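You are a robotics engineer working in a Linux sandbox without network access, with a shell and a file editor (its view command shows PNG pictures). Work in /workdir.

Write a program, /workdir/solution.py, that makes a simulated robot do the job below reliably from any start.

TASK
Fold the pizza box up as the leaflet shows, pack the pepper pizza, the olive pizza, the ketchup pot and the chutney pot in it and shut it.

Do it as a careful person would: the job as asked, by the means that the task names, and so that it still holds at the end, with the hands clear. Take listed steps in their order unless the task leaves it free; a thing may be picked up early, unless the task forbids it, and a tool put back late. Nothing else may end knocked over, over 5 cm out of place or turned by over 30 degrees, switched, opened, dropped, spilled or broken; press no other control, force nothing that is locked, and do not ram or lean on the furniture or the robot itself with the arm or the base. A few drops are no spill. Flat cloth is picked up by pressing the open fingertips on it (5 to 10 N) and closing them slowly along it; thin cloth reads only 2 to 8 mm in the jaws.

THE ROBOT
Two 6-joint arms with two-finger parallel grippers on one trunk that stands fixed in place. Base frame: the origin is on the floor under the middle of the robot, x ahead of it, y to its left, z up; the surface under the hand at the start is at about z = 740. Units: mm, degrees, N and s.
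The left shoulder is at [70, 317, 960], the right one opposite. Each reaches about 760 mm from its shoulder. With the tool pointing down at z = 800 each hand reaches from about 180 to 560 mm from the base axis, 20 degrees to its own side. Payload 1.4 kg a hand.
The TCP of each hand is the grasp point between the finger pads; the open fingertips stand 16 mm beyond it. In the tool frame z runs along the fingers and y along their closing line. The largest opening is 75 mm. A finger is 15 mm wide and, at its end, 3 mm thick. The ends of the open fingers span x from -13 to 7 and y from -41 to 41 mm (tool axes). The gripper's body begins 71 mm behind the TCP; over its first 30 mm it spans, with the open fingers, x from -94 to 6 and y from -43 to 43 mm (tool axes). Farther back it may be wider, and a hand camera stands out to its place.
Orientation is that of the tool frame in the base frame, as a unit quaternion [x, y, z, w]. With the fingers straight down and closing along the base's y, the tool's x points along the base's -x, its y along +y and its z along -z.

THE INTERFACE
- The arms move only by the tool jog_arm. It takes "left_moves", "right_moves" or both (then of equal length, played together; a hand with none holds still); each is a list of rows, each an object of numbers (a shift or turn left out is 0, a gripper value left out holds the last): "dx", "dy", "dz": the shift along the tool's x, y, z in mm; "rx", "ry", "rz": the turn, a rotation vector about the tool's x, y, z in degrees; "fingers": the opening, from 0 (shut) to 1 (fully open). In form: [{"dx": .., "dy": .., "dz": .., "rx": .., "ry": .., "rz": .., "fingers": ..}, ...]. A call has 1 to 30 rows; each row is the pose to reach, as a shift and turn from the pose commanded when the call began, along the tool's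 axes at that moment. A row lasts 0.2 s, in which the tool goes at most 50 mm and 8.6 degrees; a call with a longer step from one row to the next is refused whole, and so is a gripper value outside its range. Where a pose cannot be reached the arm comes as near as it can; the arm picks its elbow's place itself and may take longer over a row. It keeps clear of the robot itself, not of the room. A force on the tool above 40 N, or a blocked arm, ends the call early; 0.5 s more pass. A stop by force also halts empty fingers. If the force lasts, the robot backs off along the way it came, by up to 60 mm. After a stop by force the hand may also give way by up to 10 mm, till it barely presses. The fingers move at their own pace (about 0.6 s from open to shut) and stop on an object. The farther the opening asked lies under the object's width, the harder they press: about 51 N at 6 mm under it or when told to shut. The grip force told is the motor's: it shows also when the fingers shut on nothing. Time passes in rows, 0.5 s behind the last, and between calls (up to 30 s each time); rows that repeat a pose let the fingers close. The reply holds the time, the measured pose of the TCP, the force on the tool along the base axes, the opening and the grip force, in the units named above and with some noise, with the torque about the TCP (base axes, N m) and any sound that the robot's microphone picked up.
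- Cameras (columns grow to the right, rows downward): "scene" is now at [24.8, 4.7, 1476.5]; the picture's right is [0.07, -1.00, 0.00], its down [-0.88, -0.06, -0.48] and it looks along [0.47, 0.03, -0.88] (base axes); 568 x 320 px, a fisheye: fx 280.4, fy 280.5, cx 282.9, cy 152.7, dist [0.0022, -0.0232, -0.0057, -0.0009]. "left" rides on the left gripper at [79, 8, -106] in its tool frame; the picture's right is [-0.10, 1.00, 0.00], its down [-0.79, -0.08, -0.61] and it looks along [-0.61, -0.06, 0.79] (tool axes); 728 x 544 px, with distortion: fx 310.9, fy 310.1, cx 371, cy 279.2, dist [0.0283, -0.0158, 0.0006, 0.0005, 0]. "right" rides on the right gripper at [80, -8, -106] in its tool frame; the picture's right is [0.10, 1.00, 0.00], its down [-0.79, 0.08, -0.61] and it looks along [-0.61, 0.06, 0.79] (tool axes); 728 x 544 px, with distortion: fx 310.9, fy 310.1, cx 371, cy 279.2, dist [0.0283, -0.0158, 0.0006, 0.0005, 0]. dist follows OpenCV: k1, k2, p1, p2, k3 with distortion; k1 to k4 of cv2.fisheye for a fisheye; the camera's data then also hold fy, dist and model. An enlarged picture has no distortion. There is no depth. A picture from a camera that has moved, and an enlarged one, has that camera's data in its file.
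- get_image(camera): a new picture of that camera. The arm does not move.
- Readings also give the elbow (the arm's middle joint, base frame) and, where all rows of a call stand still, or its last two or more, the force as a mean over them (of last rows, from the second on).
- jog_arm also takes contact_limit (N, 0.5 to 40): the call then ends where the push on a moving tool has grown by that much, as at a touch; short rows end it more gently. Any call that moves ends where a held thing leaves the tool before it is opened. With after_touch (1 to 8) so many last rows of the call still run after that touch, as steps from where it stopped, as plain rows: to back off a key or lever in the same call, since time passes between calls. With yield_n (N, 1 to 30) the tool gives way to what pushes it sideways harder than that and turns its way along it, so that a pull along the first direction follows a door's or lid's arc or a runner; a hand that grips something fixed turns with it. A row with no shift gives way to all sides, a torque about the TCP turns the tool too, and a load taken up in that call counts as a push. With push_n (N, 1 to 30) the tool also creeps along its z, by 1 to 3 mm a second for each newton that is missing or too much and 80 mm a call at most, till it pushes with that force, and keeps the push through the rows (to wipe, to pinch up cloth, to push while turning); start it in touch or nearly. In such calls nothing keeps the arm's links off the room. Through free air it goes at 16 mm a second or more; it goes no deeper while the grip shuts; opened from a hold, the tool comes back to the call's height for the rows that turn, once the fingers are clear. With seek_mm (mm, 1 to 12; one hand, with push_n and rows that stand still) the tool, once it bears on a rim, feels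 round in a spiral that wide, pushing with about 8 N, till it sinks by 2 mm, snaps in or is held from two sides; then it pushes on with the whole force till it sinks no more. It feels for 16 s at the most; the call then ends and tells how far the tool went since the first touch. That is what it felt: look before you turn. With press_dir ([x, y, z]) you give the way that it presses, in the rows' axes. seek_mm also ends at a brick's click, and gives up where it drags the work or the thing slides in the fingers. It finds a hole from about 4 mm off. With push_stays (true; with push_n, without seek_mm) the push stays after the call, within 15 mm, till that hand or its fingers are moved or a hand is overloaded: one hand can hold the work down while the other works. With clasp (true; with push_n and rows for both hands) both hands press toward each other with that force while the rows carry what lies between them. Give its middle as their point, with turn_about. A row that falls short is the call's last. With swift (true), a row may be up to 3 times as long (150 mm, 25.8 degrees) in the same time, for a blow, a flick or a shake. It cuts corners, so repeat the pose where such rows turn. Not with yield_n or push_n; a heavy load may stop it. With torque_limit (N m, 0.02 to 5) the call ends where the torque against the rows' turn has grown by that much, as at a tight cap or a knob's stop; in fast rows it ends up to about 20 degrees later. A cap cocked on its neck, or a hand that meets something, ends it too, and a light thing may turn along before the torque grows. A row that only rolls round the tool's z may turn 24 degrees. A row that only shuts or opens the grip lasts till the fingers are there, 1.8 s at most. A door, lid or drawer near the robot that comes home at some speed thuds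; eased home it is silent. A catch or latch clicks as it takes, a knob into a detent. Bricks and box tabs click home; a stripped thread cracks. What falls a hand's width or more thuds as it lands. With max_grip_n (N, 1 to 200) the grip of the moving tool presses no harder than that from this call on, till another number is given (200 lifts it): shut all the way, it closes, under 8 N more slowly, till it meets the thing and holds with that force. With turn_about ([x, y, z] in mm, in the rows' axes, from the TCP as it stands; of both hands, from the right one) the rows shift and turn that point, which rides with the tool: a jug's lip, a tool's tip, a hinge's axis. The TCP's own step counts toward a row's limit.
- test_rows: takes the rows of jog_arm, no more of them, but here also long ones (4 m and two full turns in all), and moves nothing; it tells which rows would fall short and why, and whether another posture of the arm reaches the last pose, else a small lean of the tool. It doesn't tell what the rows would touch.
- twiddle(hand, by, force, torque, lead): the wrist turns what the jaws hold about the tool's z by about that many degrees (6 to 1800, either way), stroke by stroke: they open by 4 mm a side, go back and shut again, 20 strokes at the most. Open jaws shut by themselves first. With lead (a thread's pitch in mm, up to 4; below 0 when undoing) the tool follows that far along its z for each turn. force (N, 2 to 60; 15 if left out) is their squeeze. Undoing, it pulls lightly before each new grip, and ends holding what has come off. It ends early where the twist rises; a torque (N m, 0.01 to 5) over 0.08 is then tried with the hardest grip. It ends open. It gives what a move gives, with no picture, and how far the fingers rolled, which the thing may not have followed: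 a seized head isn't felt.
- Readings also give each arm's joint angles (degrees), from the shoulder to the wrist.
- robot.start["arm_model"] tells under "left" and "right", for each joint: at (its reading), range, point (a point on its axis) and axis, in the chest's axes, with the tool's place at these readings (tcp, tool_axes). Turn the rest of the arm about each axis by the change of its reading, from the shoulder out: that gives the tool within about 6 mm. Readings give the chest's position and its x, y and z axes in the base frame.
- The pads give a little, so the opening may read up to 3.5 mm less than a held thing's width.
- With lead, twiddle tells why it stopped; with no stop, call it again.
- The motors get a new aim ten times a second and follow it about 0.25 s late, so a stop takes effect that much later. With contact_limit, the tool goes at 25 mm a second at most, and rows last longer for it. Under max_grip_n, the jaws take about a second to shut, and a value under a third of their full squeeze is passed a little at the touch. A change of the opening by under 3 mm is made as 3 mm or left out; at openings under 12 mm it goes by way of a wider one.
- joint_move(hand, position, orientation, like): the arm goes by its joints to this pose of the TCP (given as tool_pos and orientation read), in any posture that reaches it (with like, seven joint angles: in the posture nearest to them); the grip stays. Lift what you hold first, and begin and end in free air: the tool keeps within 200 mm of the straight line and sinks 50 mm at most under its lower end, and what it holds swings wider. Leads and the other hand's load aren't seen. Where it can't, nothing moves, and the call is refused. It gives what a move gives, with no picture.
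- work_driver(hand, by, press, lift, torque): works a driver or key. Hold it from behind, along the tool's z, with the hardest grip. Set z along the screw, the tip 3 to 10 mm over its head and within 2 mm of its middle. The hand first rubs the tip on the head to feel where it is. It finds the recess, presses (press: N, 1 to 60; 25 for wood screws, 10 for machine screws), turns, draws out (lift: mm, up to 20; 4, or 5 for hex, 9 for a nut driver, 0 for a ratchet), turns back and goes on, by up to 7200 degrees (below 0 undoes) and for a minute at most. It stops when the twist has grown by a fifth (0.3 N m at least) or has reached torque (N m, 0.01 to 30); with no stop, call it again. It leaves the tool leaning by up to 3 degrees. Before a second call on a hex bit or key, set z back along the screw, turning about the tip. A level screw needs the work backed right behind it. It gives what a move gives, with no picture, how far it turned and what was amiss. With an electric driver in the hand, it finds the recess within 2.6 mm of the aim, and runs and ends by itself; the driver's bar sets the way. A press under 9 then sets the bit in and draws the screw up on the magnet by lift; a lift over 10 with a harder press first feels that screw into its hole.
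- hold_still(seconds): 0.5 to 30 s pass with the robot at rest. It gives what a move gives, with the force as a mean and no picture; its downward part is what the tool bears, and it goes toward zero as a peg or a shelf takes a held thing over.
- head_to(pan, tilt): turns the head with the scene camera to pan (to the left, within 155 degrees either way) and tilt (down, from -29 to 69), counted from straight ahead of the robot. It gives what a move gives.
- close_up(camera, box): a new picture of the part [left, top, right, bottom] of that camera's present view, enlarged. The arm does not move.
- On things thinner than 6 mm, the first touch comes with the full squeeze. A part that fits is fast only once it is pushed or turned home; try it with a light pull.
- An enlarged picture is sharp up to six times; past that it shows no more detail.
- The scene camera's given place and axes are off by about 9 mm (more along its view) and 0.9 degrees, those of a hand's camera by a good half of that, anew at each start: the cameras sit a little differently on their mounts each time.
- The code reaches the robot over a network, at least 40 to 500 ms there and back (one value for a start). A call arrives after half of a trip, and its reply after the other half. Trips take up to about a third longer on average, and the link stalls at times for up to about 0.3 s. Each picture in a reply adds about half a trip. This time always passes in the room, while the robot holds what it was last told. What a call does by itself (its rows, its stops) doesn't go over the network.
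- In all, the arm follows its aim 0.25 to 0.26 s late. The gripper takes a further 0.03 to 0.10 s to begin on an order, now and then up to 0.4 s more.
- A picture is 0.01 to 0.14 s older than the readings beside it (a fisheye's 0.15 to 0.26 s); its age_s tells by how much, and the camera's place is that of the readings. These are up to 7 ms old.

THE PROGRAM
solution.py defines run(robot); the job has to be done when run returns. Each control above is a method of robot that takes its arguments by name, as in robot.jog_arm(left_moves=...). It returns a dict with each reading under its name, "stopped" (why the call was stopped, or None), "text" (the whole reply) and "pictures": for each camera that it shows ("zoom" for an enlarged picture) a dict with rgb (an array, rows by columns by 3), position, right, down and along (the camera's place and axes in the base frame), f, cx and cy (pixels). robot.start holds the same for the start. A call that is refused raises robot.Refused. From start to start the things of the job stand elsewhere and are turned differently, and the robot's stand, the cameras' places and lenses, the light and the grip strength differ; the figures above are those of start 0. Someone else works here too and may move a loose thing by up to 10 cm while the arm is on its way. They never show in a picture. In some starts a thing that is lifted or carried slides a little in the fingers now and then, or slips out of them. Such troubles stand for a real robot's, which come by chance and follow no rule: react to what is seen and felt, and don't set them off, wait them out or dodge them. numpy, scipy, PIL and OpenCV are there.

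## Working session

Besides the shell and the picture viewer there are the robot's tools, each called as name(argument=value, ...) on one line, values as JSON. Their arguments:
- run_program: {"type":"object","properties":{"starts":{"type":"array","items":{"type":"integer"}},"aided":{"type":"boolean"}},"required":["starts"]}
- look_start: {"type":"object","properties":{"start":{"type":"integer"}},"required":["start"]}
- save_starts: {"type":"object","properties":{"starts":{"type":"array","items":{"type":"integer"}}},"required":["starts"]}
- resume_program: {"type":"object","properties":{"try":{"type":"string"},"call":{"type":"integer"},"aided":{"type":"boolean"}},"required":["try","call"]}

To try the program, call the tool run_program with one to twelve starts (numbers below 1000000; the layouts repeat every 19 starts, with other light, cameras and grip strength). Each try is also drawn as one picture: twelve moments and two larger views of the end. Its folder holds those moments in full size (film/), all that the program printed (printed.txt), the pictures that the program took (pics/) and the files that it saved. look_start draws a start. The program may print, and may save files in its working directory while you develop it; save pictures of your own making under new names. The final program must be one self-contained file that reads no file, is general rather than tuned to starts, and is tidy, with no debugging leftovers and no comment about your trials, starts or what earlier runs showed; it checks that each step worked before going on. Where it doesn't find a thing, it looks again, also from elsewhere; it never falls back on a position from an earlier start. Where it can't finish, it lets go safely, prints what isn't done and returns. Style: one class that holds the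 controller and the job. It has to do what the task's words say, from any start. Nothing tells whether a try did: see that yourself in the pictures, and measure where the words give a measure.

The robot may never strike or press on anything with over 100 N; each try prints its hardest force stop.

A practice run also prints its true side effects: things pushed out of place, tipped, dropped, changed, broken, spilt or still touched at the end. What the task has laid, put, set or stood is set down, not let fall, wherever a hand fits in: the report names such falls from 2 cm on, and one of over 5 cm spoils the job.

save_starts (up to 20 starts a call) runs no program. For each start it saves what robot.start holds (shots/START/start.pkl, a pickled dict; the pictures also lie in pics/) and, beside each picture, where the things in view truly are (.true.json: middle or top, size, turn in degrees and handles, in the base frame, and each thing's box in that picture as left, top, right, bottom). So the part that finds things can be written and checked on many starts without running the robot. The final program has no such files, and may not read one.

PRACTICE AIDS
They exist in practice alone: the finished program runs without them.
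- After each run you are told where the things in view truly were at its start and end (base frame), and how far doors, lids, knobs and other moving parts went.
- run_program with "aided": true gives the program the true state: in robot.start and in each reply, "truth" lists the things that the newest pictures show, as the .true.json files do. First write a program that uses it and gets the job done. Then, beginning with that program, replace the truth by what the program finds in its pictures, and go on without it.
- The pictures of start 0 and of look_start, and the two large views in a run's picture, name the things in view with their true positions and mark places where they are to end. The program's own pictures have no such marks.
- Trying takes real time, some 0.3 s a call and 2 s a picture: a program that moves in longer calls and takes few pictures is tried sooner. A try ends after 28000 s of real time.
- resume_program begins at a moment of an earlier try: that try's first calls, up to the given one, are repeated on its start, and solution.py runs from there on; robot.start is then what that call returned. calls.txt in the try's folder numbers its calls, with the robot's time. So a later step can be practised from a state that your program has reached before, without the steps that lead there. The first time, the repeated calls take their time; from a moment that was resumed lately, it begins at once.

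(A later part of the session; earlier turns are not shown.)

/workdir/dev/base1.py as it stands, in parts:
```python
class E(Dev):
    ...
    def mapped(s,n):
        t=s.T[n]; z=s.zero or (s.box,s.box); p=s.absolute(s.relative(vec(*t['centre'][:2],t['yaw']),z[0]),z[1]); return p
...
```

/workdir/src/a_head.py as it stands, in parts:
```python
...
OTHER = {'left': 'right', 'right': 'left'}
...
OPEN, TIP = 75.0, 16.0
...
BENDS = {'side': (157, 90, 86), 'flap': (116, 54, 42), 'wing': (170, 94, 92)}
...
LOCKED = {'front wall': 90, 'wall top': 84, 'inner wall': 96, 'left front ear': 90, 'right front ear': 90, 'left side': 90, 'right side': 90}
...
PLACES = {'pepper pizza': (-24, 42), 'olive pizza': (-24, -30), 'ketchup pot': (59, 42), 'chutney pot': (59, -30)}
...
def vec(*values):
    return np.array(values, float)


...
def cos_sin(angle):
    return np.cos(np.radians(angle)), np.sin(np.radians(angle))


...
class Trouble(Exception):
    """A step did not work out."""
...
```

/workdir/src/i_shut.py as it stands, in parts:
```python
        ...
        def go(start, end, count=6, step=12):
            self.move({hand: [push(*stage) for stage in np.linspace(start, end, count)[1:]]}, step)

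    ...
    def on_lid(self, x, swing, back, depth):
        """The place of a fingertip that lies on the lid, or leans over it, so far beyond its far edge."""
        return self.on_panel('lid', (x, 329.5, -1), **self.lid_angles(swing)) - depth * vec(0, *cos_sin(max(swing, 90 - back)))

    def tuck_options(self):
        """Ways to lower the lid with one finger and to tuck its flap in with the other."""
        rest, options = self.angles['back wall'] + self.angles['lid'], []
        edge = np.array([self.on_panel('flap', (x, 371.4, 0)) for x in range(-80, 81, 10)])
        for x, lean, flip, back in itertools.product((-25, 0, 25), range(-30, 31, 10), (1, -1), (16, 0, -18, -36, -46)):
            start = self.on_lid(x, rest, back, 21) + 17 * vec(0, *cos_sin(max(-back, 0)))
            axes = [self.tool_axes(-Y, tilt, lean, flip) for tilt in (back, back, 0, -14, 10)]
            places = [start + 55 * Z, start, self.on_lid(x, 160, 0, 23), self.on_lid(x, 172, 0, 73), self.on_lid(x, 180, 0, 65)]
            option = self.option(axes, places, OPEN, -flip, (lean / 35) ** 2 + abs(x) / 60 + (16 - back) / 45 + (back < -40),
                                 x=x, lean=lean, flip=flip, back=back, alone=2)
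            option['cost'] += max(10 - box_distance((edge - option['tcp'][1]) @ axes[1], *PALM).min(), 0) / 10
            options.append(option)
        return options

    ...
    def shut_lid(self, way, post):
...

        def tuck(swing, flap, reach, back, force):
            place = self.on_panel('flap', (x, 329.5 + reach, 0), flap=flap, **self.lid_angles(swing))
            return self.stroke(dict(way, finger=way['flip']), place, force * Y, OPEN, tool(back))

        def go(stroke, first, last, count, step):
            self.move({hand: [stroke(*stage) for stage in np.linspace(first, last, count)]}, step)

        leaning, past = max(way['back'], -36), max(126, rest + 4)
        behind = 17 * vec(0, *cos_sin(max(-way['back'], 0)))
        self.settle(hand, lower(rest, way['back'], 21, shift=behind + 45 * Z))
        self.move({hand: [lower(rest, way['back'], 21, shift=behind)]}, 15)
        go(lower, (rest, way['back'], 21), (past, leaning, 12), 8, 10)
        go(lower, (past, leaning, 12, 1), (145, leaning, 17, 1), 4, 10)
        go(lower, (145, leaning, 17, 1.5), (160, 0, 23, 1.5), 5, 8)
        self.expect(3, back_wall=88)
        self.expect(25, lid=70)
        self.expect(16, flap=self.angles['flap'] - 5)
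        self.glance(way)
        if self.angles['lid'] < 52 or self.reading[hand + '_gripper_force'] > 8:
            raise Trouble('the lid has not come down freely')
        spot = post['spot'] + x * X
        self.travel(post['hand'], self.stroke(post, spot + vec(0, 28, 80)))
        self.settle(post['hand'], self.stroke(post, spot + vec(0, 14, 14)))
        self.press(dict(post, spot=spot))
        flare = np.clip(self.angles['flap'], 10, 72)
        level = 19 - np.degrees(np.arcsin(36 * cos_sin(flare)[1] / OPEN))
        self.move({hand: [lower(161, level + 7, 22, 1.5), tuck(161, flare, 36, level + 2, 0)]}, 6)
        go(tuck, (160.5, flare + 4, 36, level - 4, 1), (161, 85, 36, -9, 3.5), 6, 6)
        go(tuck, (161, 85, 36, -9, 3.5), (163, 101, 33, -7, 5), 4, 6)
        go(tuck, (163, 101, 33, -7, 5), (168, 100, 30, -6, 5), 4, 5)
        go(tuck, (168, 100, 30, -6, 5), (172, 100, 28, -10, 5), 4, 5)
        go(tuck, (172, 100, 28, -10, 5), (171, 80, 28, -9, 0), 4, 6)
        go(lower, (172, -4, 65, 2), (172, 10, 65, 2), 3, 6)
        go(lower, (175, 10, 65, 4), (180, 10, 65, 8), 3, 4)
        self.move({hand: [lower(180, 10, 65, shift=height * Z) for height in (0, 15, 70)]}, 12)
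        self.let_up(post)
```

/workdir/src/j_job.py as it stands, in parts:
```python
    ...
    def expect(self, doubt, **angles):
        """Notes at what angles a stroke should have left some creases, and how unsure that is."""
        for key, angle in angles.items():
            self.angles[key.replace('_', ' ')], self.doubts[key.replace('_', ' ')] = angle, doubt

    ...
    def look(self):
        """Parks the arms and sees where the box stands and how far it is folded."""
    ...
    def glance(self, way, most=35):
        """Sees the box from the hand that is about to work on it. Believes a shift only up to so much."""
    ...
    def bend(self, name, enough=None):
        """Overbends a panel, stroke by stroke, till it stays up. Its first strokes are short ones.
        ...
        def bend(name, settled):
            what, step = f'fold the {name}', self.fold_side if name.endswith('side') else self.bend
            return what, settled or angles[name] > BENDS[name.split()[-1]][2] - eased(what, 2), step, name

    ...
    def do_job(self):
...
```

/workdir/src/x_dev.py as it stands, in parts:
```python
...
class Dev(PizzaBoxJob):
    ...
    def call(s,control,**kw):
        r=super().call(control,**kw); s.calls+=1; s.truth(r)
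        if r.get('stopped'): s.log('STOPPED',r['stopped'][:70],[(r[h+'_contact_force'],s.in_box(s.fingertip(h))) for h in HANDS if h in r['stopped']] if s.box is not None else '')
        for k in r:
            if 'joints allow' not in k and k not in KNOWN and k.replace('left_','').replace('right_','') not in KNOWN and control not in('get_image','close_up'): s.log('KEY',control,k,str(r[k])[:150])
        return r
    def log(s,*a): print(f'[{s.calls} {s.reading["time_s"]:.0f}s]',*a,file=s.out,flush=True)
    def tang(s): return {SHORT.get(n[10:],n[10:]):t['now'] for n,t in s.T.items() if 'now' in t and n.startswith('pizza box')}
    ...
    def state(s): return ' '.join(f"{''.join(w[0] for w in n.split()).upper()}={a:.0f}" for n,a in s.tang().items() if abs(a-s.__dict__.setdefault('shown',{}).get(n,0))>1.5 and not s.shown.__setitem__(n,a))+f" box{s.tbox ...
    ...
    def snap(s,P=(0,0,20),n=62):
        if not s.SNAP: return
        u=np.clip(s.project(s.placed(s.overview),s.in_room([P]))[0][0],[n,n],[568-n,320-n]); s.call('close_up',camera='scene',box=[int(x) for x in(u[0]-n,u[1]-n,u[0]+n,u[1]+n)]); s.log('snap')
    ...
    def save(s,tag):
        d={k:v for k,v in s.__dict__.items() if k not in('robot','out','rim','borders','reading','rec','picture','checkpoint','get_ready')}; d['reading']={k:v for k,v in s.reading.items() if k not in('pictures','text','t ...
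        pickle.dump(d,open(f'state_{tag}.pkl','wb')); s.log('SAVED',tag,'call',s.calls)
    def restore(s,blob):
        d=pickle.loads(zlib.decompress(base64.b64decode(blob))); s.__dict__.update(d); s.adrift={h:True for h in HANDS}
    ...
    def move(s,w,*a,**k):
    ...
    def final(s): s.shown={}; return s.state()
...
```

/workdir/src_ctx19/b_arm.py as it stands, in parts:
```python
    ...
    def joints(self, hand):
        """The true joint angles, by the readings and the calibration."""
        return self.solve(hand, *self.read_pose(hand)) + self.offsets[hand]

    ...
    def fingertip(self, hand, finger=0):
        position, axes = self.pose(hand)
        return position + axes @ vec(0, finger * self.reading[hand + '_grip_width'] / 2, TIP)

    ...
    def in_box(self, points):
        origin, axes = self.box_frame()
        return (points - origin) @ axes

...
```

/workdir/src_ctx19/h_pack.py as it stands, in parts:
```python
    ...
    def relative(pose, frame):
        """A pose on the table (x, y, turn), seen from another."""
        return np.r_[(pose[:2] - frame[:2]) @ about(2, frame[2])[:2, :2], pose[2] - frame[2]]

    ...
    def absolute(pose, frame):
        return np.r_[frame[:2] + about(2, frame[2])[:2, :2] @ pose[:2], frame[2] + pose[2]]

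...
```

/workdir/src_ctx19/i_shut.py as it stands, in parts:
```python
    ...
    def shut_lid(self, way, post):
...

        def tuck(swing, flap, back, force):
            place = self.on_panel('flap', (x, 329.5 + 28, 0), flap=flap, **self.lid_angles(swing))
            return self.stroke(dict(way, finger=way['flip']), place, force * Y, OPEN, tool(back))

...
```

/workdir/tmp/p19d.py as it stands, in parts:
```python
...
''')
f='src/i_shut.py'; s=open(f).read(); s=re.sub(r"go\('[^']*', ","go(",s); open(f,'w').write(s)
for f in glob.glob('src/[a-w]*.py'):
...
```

```bash
cd /workdir && ls runs | tail -22; cat runs/097_start102/printed.txt; cat runs/097_start105/printed.txt | tail -20; grep -n "" runs/097_start102/calls.txt | sed -n '1,5p;1060,1160p' | cut -c1-110
```

```text
097_start101
097_start102
097_start103
097_start104
097_start105
097_start106
097_start107
097_start108
097_start109
097_start110
097_start111
098_start101
098_start102
098_start105
099_start101
100_start101
101_start101
102_start101
103_start101
104_start101
105_start101
106_start101
lock the front wall: the arm was stopped: stopped in row 1 (left hand): the force on the tool passed its limit at 41 N (the readings are from after the stop); the commanded pose is now the measured one
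lock the front wall: the arm was stopped: stopped in row 3 (left hand): the force on the tool passed its limit at 49 N (the readings are from after the stop); the commanded pose is now the measured one
shut the lid: the box is not as it was
shut the lid: the box is not as it was
shut the lid: the box is not as it was
see the box: the arm was stopped: left hand out of reach, approached as far as the arm can: row 2 (row 2: joint 4 at its end (1 is at the shoulder); short by 33.0 mm and 3.0 degrees)
shut the lid: the arm was stopped: stopped in row 3 (left hand): the arm was blocked (hand on something outside); the commanded pose is now the measured one
Not done: shut the lid; press the lid home
  File "solution.py", line 2502, in work
    step(*arguments)
    ~~~~^^^^^^^^^^^^
  File "solution.py", line 2288, in bend
    self.approach(way)
    ~~~~~~~~~~~~~^^^^^
  File "solution.py", line 2264, in approach
    self.glance(way, most)
    ~~~~~~~~~~~^^^^^^^^^^^
  File "solution.py", line 2191, in glance
    pose, angles, score = self.fit_box(view, self.doubts)
                          ~~~~~~~~~~~~^^^^^^^^^^^^^^^^^^^
  File "solution.py", line 1020, in fit_box
    points, across, weight, sure, offset = self.edge_evidence(view, image, borders, states, width)
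                                           ~~~~~~~~~~~~~~~~~~^^^^^^^^^^^^^^^^^^^^^^^^^^^^^^^^^^^^^
  File "solution.py", line 979, in edge_evidence
    blue, pale, seen = np.moveaxis(cv2.remap(image, line, None, cv2.INTER_LINEAR).reshape(*weight.shape, -1, 3), -1,
                                   ~~~~~~~~~^^^^^^^^^^^^^^^^^^^^^^^^^^^^^^^^^^^^^
cv2.error: OpenCV(4.12.0) /io/opencv/modules/imgproc/src/imgwarp.cpp:1703: error: (-215:Assertion failed) !_map1.empty() in function 'remap'

1:1 3.1 s jog_arm
2:2 6.8 s jog_arm
3:3 8.3 s head_to
4:4 9.5 s hold_still
5:5 9.7 s get_image
1060:1060 2003.3 s jog_arm
1061:1061 2010.0 s jog_arm
1062:1062 2012.3 s jog_arm
1063:1063 2013.4 s jog_arm
1064:1064 2014.3 s jog_arm
1065:1065 2017.2 s jog_arm
1066:1066 2018.7 s jog_arm
1067:1067 2019.6 s joint_move
1068:1068 2021.5 s jog_arm
1069:1069 2027.2 s jog_arm
1070:1070 2027.4 s close_up
1071:1071 2028.4 s close_up
1072:1072 2028.8 s close_up
1073:1073 2031.5 s joint_move
1074:1074 2037.3 s jog_arm
1075:1075 2037.5 s get_image
1076:1076 2039.3 s jog_arm
1077:1077 2040.2 s jog_arm
1078:1078 2042.0 s jog_arm
1079:1079 2044.0 s jog_arm
1080:1080 2044.9 s joint_move
1081:1081 2048.4 s jog_arm
1082:1082 2048.6 s get_image
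1083:1083 2050.7 s jog_arm
1084:1084 2052.2 s jog_arm
1085:1085 2053.1 s jog_arm
1086:1086 2054.2 s jog_arm
1087:1087 2055.1 s jog_arm
1088:1088 2056.1 s jog_arm
1089:1089 2060.0 s jog_arm
1090:1090 2061.9 s jog_arm
1091:1091 2063.8 s jog_arm
1092:1092 2066.9 s jog_arm
1093:1093 2070.0 s jog_arm
1094:1094 2075.7 s hold_still
1095:1095 2078.8 s jog_arm
1096:1096 2081.5 s jog_arm
1097:1097 2084.2 s jog_arm
1098:1098 2086.9 s jog_arm
1099:1099 2089.6 s jog_arm
1100:1100 2091.5 s jog_arm
1101:1101 2093.9 s jog_arm
1102:1102 2095.2 s jog_arm
1103:1103 2096.1 s jog_arm
1104:1104 2097.0 s jog_arm
1105:1105 2097.9 s jog_arm
1106:1106 2098.8 s jog_arm
1107:1107 2100.7 s jog_arm
1108:1108 2103.2 s jog_arm
1109:1109 2105.1 s jog_arm
1110:1110 2107.0 s jog_arm
1111:1111 2109.0 s jog_arm
1112:1112 2111.7 s jog_arm
1113:1113 2122.4 s hold_still
1114:1114 2126.3 s jog_arm
1115:1115 2129.4 s jog_arm
1116:1116 2130.3 s joint_move
1117:1117 2135.6 s jog_arm
1118:1118 2138.5 s jog_arm
1119:1119 2138.7 s close_up
1120:1120 2139.7 s close_up
1121:1121 2146.7 s joint_move
1122:1122 2153.6 s jog_arm
1123:1123 2154.9 s jog_arm
1124:1124 2155.0 s get_image
1125:1125 2156.7 s jog_arm
1126:1126 2157.6 s jog_arm
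1127:1127 2158.6 s jog_arm
1128:1128 2160.1 s jog_arm
1129:1129 2165.4 s jog_arm
1130:1130 2168.1 s jog_arm
1131:1131 2170.6 s jog_arm
1132:1132 2170.8 s get_image
1133:1133 2173.4 s joint_move
1134:1134 2176.5 s jog_arm
1135:1135 2178.0 s jog_arm
1136:1136 2178.9 s jog_arm
1137:1137 2179.8 s jog_arm
1138:1138 2180.7 s jog_arm
1139:1139 2181.6 s jog_arm
1140:1140 2182.4 s jog_arm
1141:1141 2183.3 s jog_arm
1142:1142 2184.2 s jog_arm
1143:1143 2185.1 s jog_arm
1144:1144 2186.2 s jog_arm
1145:1145 2187.1 s jog_arm
1146:1146 2188.4 s jog_arm
1147:1147 2189.3 s jog_arm
1148:1148 2192.6 s jog_arm
1149:1149 2195.1 s jog_arm
1150:1150 2196.8 s jog_arm
1151:1151 2198.3 s jog_arm
1152:1152 2201.0 s jog_arm
1153:1153 2202.3 s jog_arm
1154:1154 2204.6 s jog_arm
1155:1155 2207.1 s jog_arm
1156:1156 2209.0 s jog_arm
1157:1157 2214.7 s jog_arm
1158:1158 2217.6 s jog_arm
1159:1159 2217.8 s close_up
1160:1160 2220.5 s close_up
```

```bash
cd /workdir && cat tmp/pv.py; ls runs/097_start102/pics | grep png | tail -32 | tr '\n' ' '; echo; ls runs/097_start105/pics | grep png | tail -50 | tr '\n' ' '; grep -n "" runs/097_start105/calls.txt | sed -n '1238,1290p' | grep -v jog_arm | cut -c1-110; head -8 runs/097_start105/printed.txt
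```

```text
import sys
from PIL import Image
P='/workdir/runs/'+sys.argv[1]+'/pics/'; H=int(sys.argv[2]); per=int(sys.argv[3])
import glob
ims=[Image.open(glob.glob(P+x+'_*.png')[0]).convert('RGB') for x in sys.argv[4:]]
ims=[i.resize((int(i.width*H/i.height),H)) for i in ims]
rows=[ims[k:k+per] for k in range(0,len(ims),per)]
o=Image.new('RGB',(max(sum(i.width for i in r) for r in rows),H*len(rows)))
for k,r in enumerate(rows):
    x=0
    for i in r: o.paste(i,(x,H*k)); x+=i.width
o.save('/workdir/tmp/t.png')
720_zoom.png 721_zoom.png 722_zoom.png 724_right.png 743_right.png 747_zoom.png 748_zoom.png 749_zoom.png 751_right.png 764_right.png 783_right.png 801_right.png 821_right.png 839_right.png 844_zoom.png 845_zoom.png 846_zoom.png 848_right.png 860_zoom.png 861_zoom.png 862_zoom.png 865_right.png 890_right.png 906_right.png 910_zoom.png 911_zoom.png 912_zoom.png 914_right.png 930_right.png 950_right.png 967_right.png 985_right.png 
598_left.png 609_right.png 626_zoom.png 627_zoom.png 628_zoom.png 632_right.png 646_zoom.png 647_zoom.png 648_zoom.png 652_left.png 666_right.png 680_zoom.png 681_zoom.png 682_zoom.png 685_right.png 699_zoom.png 700_zoom.png 701_zoom.png 704_left.png 721_zoom.png 722_zoom.png 723_zoom.png 727_left.png 737_right.png 751_zoom.png 752_zoom.png 753_zoom.png 756_right.png 768_right.png 780_right.png 796_right.png 810_right.png 814_zoom.png 815_zoom.png 816_zoom.png 818_right.png 828_right.png 843_right.png 860_right.png 879_right.png 898_right.png 915_right.png 936_right.png 940_zoom.png 941_zoom.png 942_zoom.png 945_right.png 958_right.png 972_right.png 988_right.png 1239:1239 2246.9 s joint_move
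1242:1242 2255.2 s close_up
1243:1243 2257.7 s close_up
1244:1244 2267.0 s joint_move
1247:1247 2275.2 s get_image
1256:1256 2291.6 s get_image
1257:1257 2293.1 s joint_move
1281:1281 2333.2 s close_up
1282:1282 2335.6 s close_up
1283:1283 2341.6 s joint_move
1285:1285 2348.1 s get_image
1287:1287 2357.9 s close_up
1289:1289 2362.4 s get_image
shut the lid: the lid has not come down freely
shut the lid: the lid has not come down freely
shut the lid: the box is not as it was
Traceback (most recent call last):
```

```bash
cd /workdir && python tmp/pv.py 097_start102 330 3 1119 1124 1132 1159 && cp tmp/t.png tmp/t1.png && python tmp/pv.py 097_start105 330 3 1242 1247 1256 1281 && python -c "
from PIL import Image
a=Image.open('tmp/t1.png');b=Image.open('tmp/t.png')
o=Image.new('RGB',(max(a.width,b.width),a.height+b.height));o.paste(a,(0,0));o.paste(b,(0,a.height));o.save('tmp/t.png')"
```

```text
Traceback (most recent call last):
  File "/workdir/tmp/pv.py", line 5, in <module>
    ims=[Image.open(glob.glob(P+x+'_*.png')[0]).convert('RGB') for x in sys.argv[4:]]
                    ~~~~~~~~~~~~~~~~~~~~~~~^^^
IndexError: list index out of range
```

View /workdir/tmp/t.png

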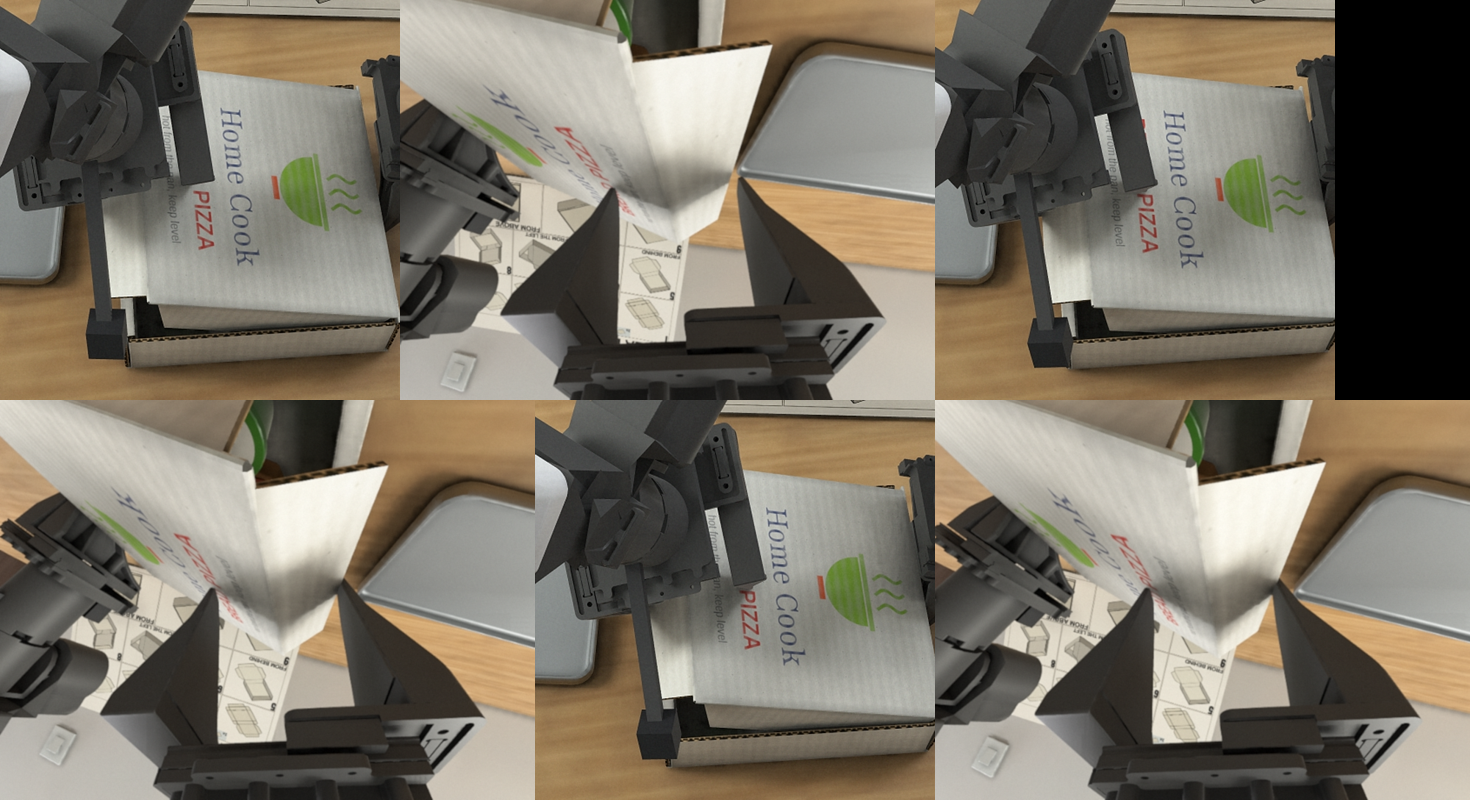

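```bash
cd /workdir && ls runs/097_start102/pics | grep png | sort -n | tail -30 | tr '\n' ' '; echo; ls runs/097_start105/pics | grep png | sort -n | tail -50 | tr '\n' ' '
```

```text
1327_zoom.png 1328_zoom.png 1332_left.png 1343_left.png 1364_zoom.png 1365_zoom.png 1366_zoom.png 1368_left.png 1380_zoom.png 1381_zoom.png 1382_zoom.png 1385_left.png 1398_zoom.png 1399_zoom.png 1403_left.png 1410_left.png 1438_zoom.png 1439_zoom.png 1440_zoom.png 1443_left.png 1453_left.png 1478_zoom.png 1479_zoom.png 1483_right.png 1486_zoom.png 1489_left.png 1499_zoom.png 1500_zoom.png 1503_left.png 1505_zoom.png 
1351_zoom.png 1354_right.png 1356_zoom.png 1358_left.png 1368_zoom.png 1369_zoom.png 1371_right.png 1373_zoom.png 1376_left.png 1386_zoom.png 1387_zoom.png 1390_left.png 1392_zoom.png 1395_left.png 1407_left.png 1413_zoom.png 1414_zoom.png 1417_left.png 1419_zoom.png 1421_left.png 1430_zoom.png 1431_zoom.png 1432_zoom.png 1435_left.png 1446_zoom.png 1447_zoom.png 1448_zoom.png 1452_left.png 1464_left.png 1469_zoom.png 1470_zoom.png 1474_left.png 1486_left.png 1511_zoom.png 1512_zoom.png 1515_right.png 1517_zoom.png 1520_left.png 1526_zoom.png 1527_zoom.png 1530_right.png 1533_zoom.png 1534_zoom.png 1537_right.png 1554_zoom.png 1555_zoom.png 1558_right.png 1560_zoom.png 1561_zoom.png 1563_right.png 
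```

```bash
cd /workdir && python - <<'E'
import glob,re
for r,c0 in (('097_start102',1118),('097_start105',1241)):
    calls=[l.split() for l in open(f'runs/{r}/calls.txt')]
    pc=[(int(c[0]),c[1],c[3]) for c in calls if c[3] in('get_image','close_up')]
    pics=sorted((int(re.findall(r'(\d+)_',p.split('/')[-1])[0]),p.split('/')[-1]) for p in glob.glob(f'runs/{r}/pics/*.png'))
    n=len(pc); pics=pics[-n:]
    print(r,[(c[0],p[1][:-4]) for c,p in zip(pc,pics) if c[0]>c0][:22])
E
```

```text
097_start102 [(1119, '1185_zoom'), (1120, '1186_zoom'), (1124, '1190_left'), (1132, '1199_left'), (1159, '1226_zoom'), (1160, '1227_zoom'), (1163, '1230_left'), (1175, '1242_left'), (1180, '1247_zoom'), (1181, '1248_zoom'), (1184, '1252_left'), (1191, '1259_left'), (1196, '1264_zoom'), (1197, '1265_zoom'), (1198, '1266_zoom'), (1200, '1268_left'), (1207, '1275_left'), (1222, '1290_zoom'), (1223, '1291_zoom'), (1225, '1293_left'), (1227, '1295_zoom'), (1229, '1297_left')]
097_start105 [(1242, '1311_zoom'), (1243, '1312_zoom'), (1247, '1316_left'), (1256, '1325_left'), (1281, '1350_zoom'), (1282, '1351_zoom'), (1285, '1354_right'), (1287, '1356_zoom'), (1289, '1358_left'), (1298, '1368_zoom'), (1299, '1369_zoom'), (1301, '1371_right'), (1303, '1373_zoom'), (1306, '1376_left'), (1316, '1386_zoom'), (1317, '1387_zoom'), (1320, '1390_left'), (1322, '1392_zoom'), (1325, '1395_left'), (1337, '1407_left'), (1343, '1413_zoom'), (1344, '1414_zoom')]
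```

```bash
cd /workdir && python tmp/pv.py 097_start102 330 4 1185 1190 1199 1226 && cp tmp/t.png tmp/t1.png && python tmp/pv.py 097_start105 330 4 1311 1316 1325 1350 && python -c "
from PIL import Image
a=Image.open('tmp/t1.png');b=Image.open('tmp/t.png')
o=Image.new('RGB',(max(a.width,b.width),a.height+b.height));o.paste(a,(0,0));o.paste(b,(0,a.height));o.save('tmp/t.png')"
```

```text
(no output)
```

View /workdir/tmp/t.png

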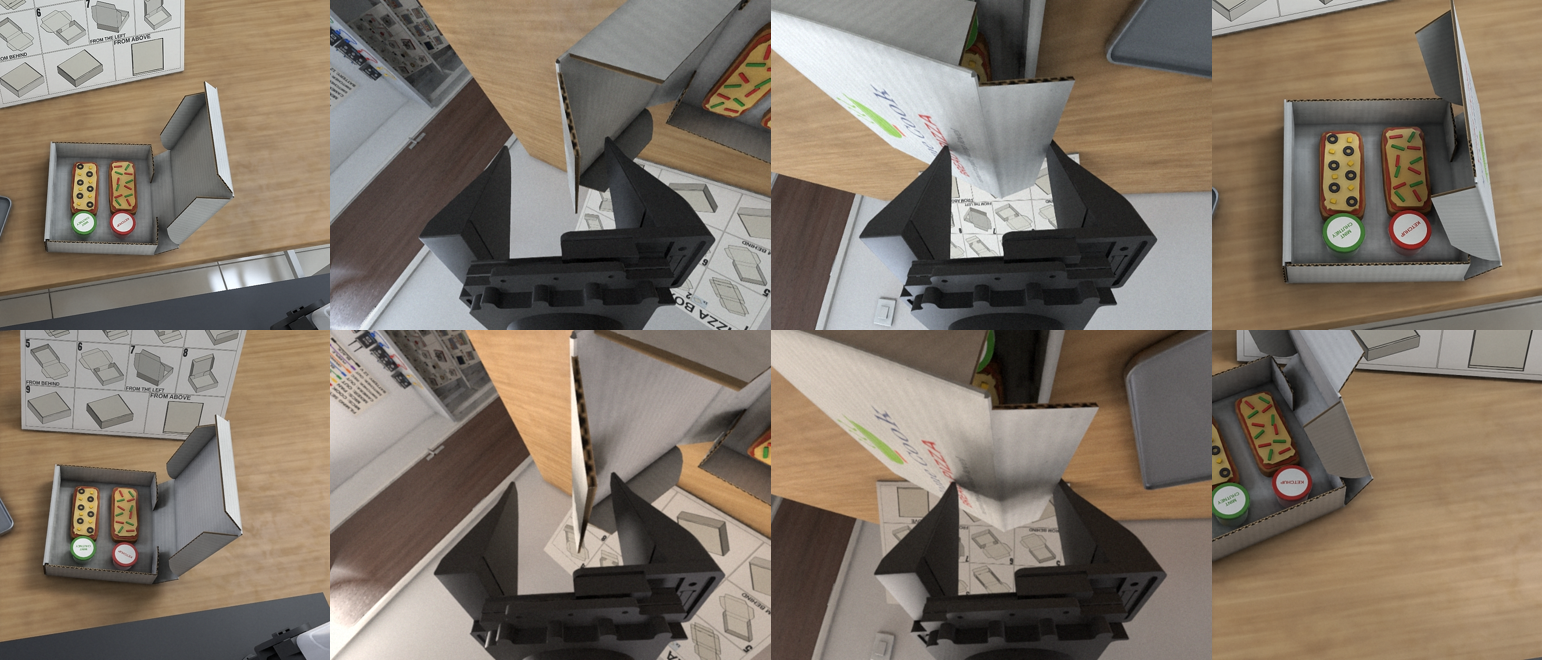

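```bash
cd /workdir && cp -r src src_ctx20a && python - <<'E'
import re
p='src/i_shut.py'; s=open(p).read()
a=s.index("        flare = np.clip(self.angles['flap'], 10, 72)")
b=s.index("        go(lower, (172, -4, 65, 2)")
s=s[:a]+'''        flare = np.clip(self.angles['flap'], 10, 72)
        level = 19 - np.degrees(np.arcsin(29 * cos_sin(flare)[1] / OPEN))
        self.move({hand: [tuck(161, flare - 6, level + 1, 0), tuck(161, flare + 4, level, 1), tuck(161.5, 85, -7, 4.5), tuck(163, 104, -5, 9)]}, 4)
        self.expect(7, lid=76)
        self.expect(24, flap=84)
        self.glance(way, 0)
        if self.angles['flap'] < 78 and self.tries['shut the lid'] < 3:
            raise Trouble('the flap has not turned in')
        go(tuck, (163, 104, -5, 9), (168, 103, -7, 9), 4, 5)
        go(tuck, (168, 103, -7, 9), (172, 103, -13, 9), 4, 5)
        go(tuck, (172, 103, -13, 9), (171, 80, -10, 0), 4, 6)
'''+s[b:]
s=s.replace("def tuck(swing, flap, reach, back, force):","def tuck(swing, flap, back, force):").replace("(x, 329.5 + reach, 0), flap=flap","(x, 329.5 + 29, 0), flap=flap")
s=s.replace("(160, 0, 23, 1.5)","(160, 0, 25, 1.5)").replace("self.on_lid(x, 160, 0, 23)","self.on_lid(x, 160, 0, 25)")
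open(p,'w').write(s)
E
grep -n "" runs/097_start101/calls.txt | sed -n '1040,1135p' | grep -v jog_arm | cut -c1-80; sed -n 60,98p src/d_plan.py; grep -n "def stroke" -A12 src/*.py
```

```text
1041:1041 1838.8 s close_up
1042:1042 1839.6 s close_up
1043:1043 1839.8 s close_up
1045:1045 1845.5 s get_image
1060:1060 1872.6 s joint_move
1063:1063 1880.6 s close_up
1064:1064 1881.4 s close_up
1065:1065 1881.6 s close_up
1066:1066 1883.9 s joint_move
1068:1068 1887.8 s get_image
1080:1080 1914.2 s joint_move
1083:1083 1921.7 s close_up
1084:1084 1922.5 s close_up
1085:1085 1922.7 s close_up
1086:1086 1925.3 s joint_move
1088:1088 1930.9 s get_image
1098:1098 1941.6 s joint_move
1100:1100 1944.8 s get_image
1112:1112 1970.3 s hold_still
1127:1127 2011.3 s hold_still
1130:1130 2018.8 s joint_move
1133:1133 2026.9 s close_up
1134:1134 2027.8 s close_up
1135:1135 2034.7 s joint_move
        """The cheapest place for the box, with an option for the working hand and one for the other."""
        best = (np.inf, self.box, None, None)
        for hand in hands:
            work_cost = self.rate(hand, works, boxes)
            order = np.argsort(work_cost.min(1) + fares)[:np.isfinite(work_cost.min(1)).sum()]
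            if len(order) == 0:
                continue
            order = order[np.unique(np.int32(np.linspace(0, 1, 90) ** 2 * (len(order) - 1)))]
            if holds is None:
                n, i = order[0], work_cost[order[0]].argmin()
                best = min(best, (fares[n] + work_cost[n, i], boxes[n], dict(works[i], hand=hand), None), key=lambda plan: plan[0])
                continue
            hold_cost = self.rate(OTHER[hand], holds, boxes[order])
            bound = work_cost[order].min(1) + hold_cost.min(1) + fares[order]
            for m in np.argsort(bound):
                if bound[m] >= best[0]:
                    break
                n = order[m]
                i, j = (np.argsort(cost)[:min(most, np.isfinite(cost).sum())] for cost, most in ((work_cost[n], 24), (hold_cost[m], 70)))
                holding = self.arm_balls(OTHER[hand], self.postures(OTHER[hand], [holds[k] for k in j], boxes[[n]])[0, :, -1], holds[0]['opening'])
                stages = self.postures(hand, [works[k] for k in i], boxes[[n]])[0, :, works[0].get('alone', 0):].transpose(1, 0, 2)
                gap = np.min([self.gap(self.arm_balls(hand, q[:, None], works[0]['opening']), holding) for q in stages], 0)
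                total = fares[n] + work_cost[n, i][:, None] + hold_cost[m, j] + self.tightness(gap, 18, 60)
                a, b = np.unravel_index(total.argmin(), total.shape)
                if total[a, b] < best[0]:
                    best = (total[a, b], boxes[n], dict(works[i[a]], hand=hand), dict(holds[j[b]], hand=OTHER[hand]))
        return best

    def hold_options(self, spots, angles):
        """Ways to press the base on the table with the shut fingers."""
        options = []
        tilts = [(0, 0)] + list(itertools.product((20, 36), range(0, 360, 45)))
        for spot, (tilt, toward), roll in itertools.product(spots, tilts, range(0, 360, 60)):
            axes = turn(tilt * vec(*cos_sin(toward), 0)) @ about(2, roll) @ np.diag([-1.0, 1, -1])
            options.append(self.option(axes, [vec(*spot[:2], CARD + 60), vec(*spot[:2], CARD)], 0, cost=spot[2] + (tilt / 50) ** 2, spot=vec(*spot[:2], CARD), foot=vec(*spot[:2], 0)))
        return self.clear_of_card(options, angles, ['base'] + [name for name in angles if self.lies_flat(name, angles)])

    def lies_flat(self, name, angles):
        return name == 'base' or (abs(angles[name]) < 8 and self.lies_flat(PANELS[name][0], angles))
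src/e_fold.py:10:    def stroke(self, way, place, force=(0, 0, 0), opening=None, axes=None):
src/e_fold.py-11-        """The waypoint for the working fingertip of an option at a place in the box frame, or in the option's own."""
src/e_fold.py-12-        origin, frame = self.box_frame(way.get('frame'))
src/e_fold.py-13-        return self.waypoint(way['hand'], origin + frame @ place, frame @ (way['axes'][0] if axes is None else axes),
src/e_fold.py-14-                             way['opening'] if opening is None else opening, way['finger'], frame @ vec(*force))
src/e_fold.py-15-
src/e_fold.py-16-    def felt(self, way):
src/e_fold.py-17-        """Where the working fingertip is, in the box frame."""
src/e_fold.py-18-        origin, frame = self.box_frame(way.get('frame'))
src/e_fold.py-19-        return (self.fingertip(way['hand'], way['finger']) - origin) @ frame
src/e_fold.py-20-
src/e_fold.py-21-    def touch_down(self, way, rows):
src/e_fold.py-22-        """Goes down row by row till the fingertip bears on something. Gives its place and the force on it."""
```

```bash
cd /workdir && sed -i 's/self.glance(way, 0)/self.glance(dict(way), 0)/' src/i_shut.py && cat > dev/c6.py <<'E'
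class F(E):
    SHOTS=True
    def adopt(s):
        for b in ([0,0,284,160],[284,0,568,160],[0,160,284,319],[284,160,568,319],[142,80,426,240]): s.call('close_up',camera='scene',box=b)
        p=s.mapped('pizza box'); s.box=p; s.locked=True; s.home=None
        s.angles.update({'left back ear':88,'right back ear':88,'left wing':97,'right wing':97,'flap':58,'back wall':0,'lid':0},**LOCKED)
        s.angles.update({n:a for n,a in s.tang().items() if n not in LOCKED})
        s.doubts={n:(0 if n in LOCKED else 4) for n in s.angles}
        for n in PLACES: s.things[n]=s.mapped(n) if n in s.T else s.absolute(vec(*PLACES[n],0),s.box)
        if 'serving tray' in s.T: s.things['tray']=s.mapped('serving tray')
        s.undone=['adopt']; s.log('ADOPT',s.final(),{n:s.relative(s.mapped(n),s.box) for n in PLACES if n in s.T})
        if MOST: BENDS['flap']=(MOST,s.angles['flap']+3.5,42); s.look(); s.bend('flap')
    def st(s,tag,h,finger=0):
        super().st(tag,h,finger)
        if s.SHOTS and tag.startswith('shut_lid') and s.angles['back wall']>80:
            s.log('other',s.in_box(s.fingertip(h,-finger)),'post',s.in_box(s.fingertip(OTHER[h])),'q',s.joints(h)); s.snap((0,-30,60),50); s.call('get_image',camera=h); s.log('   now',s.state())
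    def shut(s):
        try: super().shut()
        finally: s.n=getattr(s,'n',0)+1
    def steps(s):
        st=super().steps()
        if getattr(s,'n',0)>=MAXN: raise KeyboardInterrupt
        return st
MAXN=1; MOST=134
def run(robot):
    s=F(robot); s.restore(BLOB); s.get_ready=s.adopt
    try: s.do_job()
    except KeyboardInterrupt: pass
    except Exception:
        import traceback; s.log('CRASH',traceback.format_exc()); print('CRASH')
    for k in range(2): s.call('hold_still',seconds=30); s.snap((0,0,50),50); s.snap((0,100,50),30); s.log('END',s.undone[:1],s.final())
E
./mk.sh dev/c6.py runs/098_start101/state_39_find_the_blank.pkl
```

```text
(no output)
```

resume_program(try="097_start101", call=1082, aided=true)

```text
start 101: the program ran to its end; ended at 2420 s after 281 calls; force stops 0; side effects: none; picture: runs/107_start101/film.png
truly, at the start (base frame, mm): pizza box middle [341.0, -292.0, 741.0], turned 178.0 degrees; pepper pizza middle [463.0, 51.0, 755.0], turned 167.0 degrees; pizza box inside top [341.0, -294.0, 743.0], turned 178.0 degrees; olive pizza middle [480.0, 136.0, 755.0], turned 171.0 degrees; ketchup pot middle [538.0, 235.0, 760.0], turned 169.0 degrees; chutney pot middle [463.0, 249.0, 760.0], turned 169.0 degrees; pizza box front wall middle [344.0, -171.0, 741.0], turned to -0.0 degrees (shut 90.0, open 0.0); pizza box wall top middle [345.0, -142.0, 741.0], turned to -0.0 degrees (shut 90.0, open 0.0); pizza box inner wall middle [346.0, -114.0, 741.0], turned to 0.0 degrees (shut 90.0, open 0.0); pizza box left front ear middle [471.0, -173.0, 741.0], turned to -0.0 degrees (shut 90.0, open 0.0); pizza box right front ear middle [218.0, -166.0, 741.0], turned to -0.0 degrees (shut 90.0,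 open 0.0); pizza box left side middle [467.0, -296.0, 741.0], turned to 0.0 degrees (shut 90.0, open 0.0); pizza box right side middle [214.0, -289.0, 741.0], turned to 0.0 degrees (shut 90.0, open 0.0); blue t-shirt middle [463.0, 499.0, 772.0], its own corners (two of the hem, then the upper outer ends) [[384.0, 495.0, 741.0], [456.0, 503.0, 741.0], [512.0, 401.0, 741.0], [408.0, 576.0, 741.0]], the middle of its top edge [547.0, 477.0, 745.0], 20% lying open; pizza box back wall middle [337.0, -414.0, 741.0], turned to -0.0 degrees (shut 90.0, open 0.0); pizza box left back ear middle [464.0, -417.0, 741.0], turned to 0.0 degrees (shut 90.0, open 0.0)
truly, at the end (base frame, mm): blue t-shirt middle [463.0, 499.0, 772.0], its own corners (two of the hem, then the upper outer ends) [[384.0, 495.0, 741.0], [456.0, 503.0, 741.0], [512.0, 401.0, 741.0], [408.0, 576.0, 741.0]], the middle of its top edge [547.0, 477.0, 745.0], 20% lying open
truly, parts that move: pizza box front wall turns from 90 (shut) to 0 (open) degrees: -0 at the start, -0 to 90.8 on the way, 89.5 at the end; pizza box wall top turns from 90 (shut) to 0 (open) degrees: -0 at the start, -0.5 to 98.4 on the way, 80.1 at the end; pizza box inner wall turns from 90 (shut) to 0 (open) degrees: 0 at the start, -0.9 to 108.9 on the way, 99 at the end; pizza box left front ear turns from 90 (shut) to 0 (open) degrees: -0 at the start, -69.6 to 134.1 on the way, 89.6 at the end; pizza box right front ear turns from 90 (shut) to 0 (open) degrees: -0 at the start, -59.3 to 144.3 on the way, 89.6 at the end; pizza box left side turns from 90 (shut) to 0 (open) degrees: 0 at the start, 0 to 158.1 on the way, 89.6 at the end; pizza box right side turns from 90 (shut) to 0 (open) degrees: 0 at the start, 0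 to 154.8 on the way, 89.5 at the end; pizza box back wall turns from 90 (shut) to 0 (open) degrees: -0 at the start, -1.5 to 90.5 on the way, 88.7 at the end
```

```bash
cd /workdir; grep -n "ADOPT\|LOOKED\|TROUBLE\|STOPPED\|plan\|END\|slide" runs/107_start101/log.txt | cut -c1-230; sed -n '/plan shut/,$p' runs/107_start101/log.txt | grep -v "snap\|tray seen\|thing" | cut -c1-190
```

```text
1:[44 66s] ADOPT RBE=85 RW=94 F=55 box[ 399. -121.  175.] {'pepper pizza': array([-22.8,  42.2,   0. ]), 'olive pizza': array([-27.5, -29.5,   1. ]), 'ketchup pot': array([ 62.1,  35.6, -70. ]), 'chutney pot': array([ 57.9, -31.1,
13:[48 66s] plan adopt r{'lean': 0, 'flip': 1}  box [ 395.9 -116.7  175.8] cpu 12
35:[72 1959s] LOOKED adopt LS=89 RS=89 LBE=86 RBE=85 LW=98 RW=94 F=67 box[ 399. -121.  175.] SEEN FW90 WT84 IW96 F66 RS90 RFE90 RBE84 RW93 LS90 LFE90
37:[72 1959s] plan fold the left wing r{'lean': 0, 'flip': 1}  box [ 395.9 -117.2  175.9] cpu 18
133:[211 2171s] LOOKED fold the left wing LS=89 RS=89 LBE=86 RBE=85 LW=98 RW=94 F=67 box[ 396. -115.  172.] SEEN FW90 WT84 IW96 F66 RS90 RFE90 RBE84 RW93 LS90 LFE90 LW98
135:[211 2171s] plan raise the back wall r{'x': 0, 'lean': -12, 'flip': 1, 'back': 44} l{'spot': [0.0, -93.2, 20.0], 'lean': 0, 'flip': -1} box [ 393.5 -110.9  173.1] cpu 37
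166:[262 2279s] LOOKED raise the back wall FW=90 WT=80 IW=99 LFE=90 RFE=90 LS=89 RS=89 BW=45 LBE=86 RBE=86 L=29 LW=98 RW=94 F=68 box[ 402. -114.  172.] SEEN FW90 WT84 IW96 BW42 L32 F67 RS90 RFE90 RBE84 RW93 LS90 LFE90 LW98
168:[262 2279s] plan shut the lid l{'x': 25, 'lean': -20, 'flip': 1, 'back': -46} r{'spot': [0.0, 107.0, 0.0], 'lean': 10, 'flip': 1} box [ 399.4 -109.8  172.9] cpu 49
210:[314 2356s] LOOKED shut the lid FW=90 WT=80 IW=99 LFE=90 RFE=90 LS=90 RS=90 BW=89 LBE=91 RBE=90 L=93 LW=98 RW=94 F=87 box[ 402. -113.  172.] SEEN FW90 WT84 IW96 BW89 L92 F69 RS90 RFE90 RBE84 RW93 LS90 LFE90 LW98
214:[317 2389s] END ['shut the lid'] FW=90 WT=80 IW=99 LFE=90 RFE=90 LS=90 RS=90 BW=89 LBE=91 RBE=90 L=93 LW=98 RW=94 F=87 box[ 402. -113.  172.]
217:[320 2420s] END ['shut the lid'] FW=90 WT=80 IW=99 LFE=90 RFE=90 LS=90 RS=90 BW=89 LBE=91 RBE=90 L=93 LW=98 RW=94 F=87 box[ 402. -113.  172.]
[262 2279s] plan shut the lid l{'x': 25, 'lean': -20, 'flip': 1, 'back': -46} r{'spot': [0.0, 107.0, 0.0], 'lean': 10, 'flip': 1} box [ 399.4 -109.8  172.9] cpu 49
[266 2298s] fit 30 left 11.0 [ 6.7 -2.3  0.7  0.4] {'BW': -1, 'L': 1} {} 69
[274 2306s] shut_lid:21 l tip [ 26.6 207.3 199.4] F [-5.8  9.2  1.7] lag [-1.4 -0.1 -0.3] w 73.4 g 0.1  box[ 402. -114.  172.]
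[275 2312s] shut_lid:22 l tip [ 23.    9.9 184.1] F [-6.1  6.4 -0.5] lag [-0.7 -0.7 -0.8] w 73.4 g 0.2 L=44 box[ 402. -114.  172.]
[276 2314s] shut_lid:23 l tip [ 25.9 -36.8 143.1] F [-3.2  3.7  0.9] lag [-0.  -0.3 -0.8] w 73.8 g 0.3 L=54 box[ 402. -114.  172.]
[277 2317s] shut_lid:24 l tip [ 22.8 -45.1 109.1] F [ 5.9 -4.9  1.8] lag [ 2.3  1.2 -0.3] w 73.8 g 0.1 L=68 box[ 402. -114.  172.]
[278 2317s] fit 31 left 11.0 [ 0.6  2.9 -0.1 -1. ] {'L': 3, 'F': -1} {} 71
[284 2326s] touch_down:4 r tip [ 24.7 106.2   1.8] F [1.2 1.  5.5] lag [ 0.2 -0.1 -0.4] w 0.0 g 42.7 BW=90 LBE=90 RBE=90 box[ 402. -114.  172.]
[285 2326s] touch_down:4 r tip [ 25.2 105.2   1.1] F [ 1.2  3.  13.7] lag [-0.4  0.5 -0.4] w 0.0 g 43.2  box[ 402. -114.  172.]
[286 2328s] press:6 r tip [ 24.3 106.5  -0.1] F [-3.5  3.4 20. ] lag [-4.7  4.1 -1.2] w 0.0 g 43.0  box[ 402. -114.  172.]
[287 2333s] shut_lid:37 l tip [21.1  6.3 88.5] F [  6.8 -13.8   1.5] lag [-4.3 -3.4  1.5] w 74.2 g 3.3 BW=87 L=76 F=116 box[ 402. -114.  172.]
[287 2333s] other [ 20.8 -67.1  77.8] post [ 24.2 106.5  -0.2] q [48.9 40.5 82.8 35.6 98.  42.1]
[289 2333s]    now  box[ 402. -114.  172.]
[290 2333s] MISS 32 left 11.0 [ 0.3 -2.1  0.2 -0.6] {'L': 1, 'F': -24} {'F': (116, 92)} 69
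[291 2335s] shut_lid:43 l tip [21.   4.3 76.4] F [-5.3 -4.7  7.2] lag [-5.4 -3.6  1.2] w 74.2 g 3.4 L=81 F=114 box[ 402. -114.  172.]
[291 2335s] other [ 20.9 -68.8  63.5] post [ 24.1 106.4  -0.2] q [48.2 40.7 86.1 31.4 96.4 42.1]
[293 2335s]    now  box[ 402. -114.  172.]
[294 2337s] shut_lid:44 l tip [20.9  2.2 68.1] F [-5.4  0.7 -0.1] lag [-4.3 -4.2  0.7] w 74.2 g 3.6 L=86 box[ 402. -114.  172.]
[294 2337s] other [ 21.2 -69.2  48. ] post [ 24.2 106.5  -0.2] q [46.4 38.8 93.9 21.6 92.  42.5]
[296 2337s]    now  box[ 402. -114.  172.]
[297 2340s] shut_lid:45 l tip [ 20.7 -12.8  66.9] F [-0.5  3.8  1.3] lag [ 2.1  1.3 -0.9] w 73.8 g 0.5 F=96 box[ 402. -113.  172.]
[297 2340s] other [ 21.1 -84.9  51.1] post [ 24.2 106.4  -0.2] q [45.8 38.4 93.3 24.8 93.8 40.9]
[299 2340s]    now F=94 box[ 402. -113.  173.]
[300 2342s] shut_lid:46 l tip [19.7 -9.9 70.7] F [ 5.4 -4.7  1.1] lag [3.7 1.4 0.4] w 73.8 g 0.6 F=91 box[ 402. -113.  172.]
[300 2342s] other [ 19.3 -83.2  79.7] post [ 24.2 106.5  -0.2] q [ 51.8  49.5  67.8  52.1 109.5  41.8]
[302 2342s]    now  box[ 402. -113.  172.]
[303 2344s] shut_lid:47 l tip [ 28.4 -23.9  50.4] F [ 6.7 -6.6  4.2] lag [ 0.3 -0.1 -0.5] w 73.4 g 0.0 BW=89 L=93 F=87 box[ 402. -113.  172.]
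[303 2344s] other [ 28.5 -96.1  63.6] post [ 24.2 106.5  -0.2] q [ 51.8  51.1  69.1  53.  110.7  42.3]
[305 2344s]    now  box[ 402. -113.  172.]
[306 2346s] shut_lid:48 l tip [ 24.4 -20.5 117. ] F [-1.6  0.9 -2.9] lag [ 0.9  0.1 -0.1] w 73.4 g 0.1  box[ 402. -113.  172.]
[306 2346s] other [ 24.4 -92.8 129.7] post [ 24.2 106.5  -0.2] q [ 51.8  48.2  59.2  65.  110.8  42.1]
[308 2346s]    now  box[ 402. -113.  172.]
[312 2356s] MISS 33 scene 11.0 [ 0.7 -2.2 -0.2 -0. ] {'BW': 0, 'L': -1, 'F': -17} {'F': (87, 69)} 82
[314 2356s] LOOKED shut the lid FW=90 WT=80 IW=99 LFE=90 RFE=90 LS=90 RS=90 BW=89 LBE=91 RBE=90 L=93 LW=98 RW=94 F=87 box[ 402. -113.  172.] SEEN FW90 WT84 IW96 BW89 L92 F69 RS90 RFE90 RBE84
[314 2356s] SAVED 314_shut_the_lid call 314
[317 2389s] END ['shut the lid'] FW=90 WT=80 IW=99 LFE=90 RFE=90 LS=90 RS=90 BW=89 LBE=91 RBE=90 L=93 LW=98 RW=94 F=87 box[ 402. -113.  172.]
[320 2420s] END ['shut the lid'] FW=90 WT=80 IW=99 LFE=90 RFE=90 LS=90 RS=90 BW=89 LBE=91 RBE=90 L=93 LW=98 RW=94 F=87 box[ 402. -113.  172.]
```

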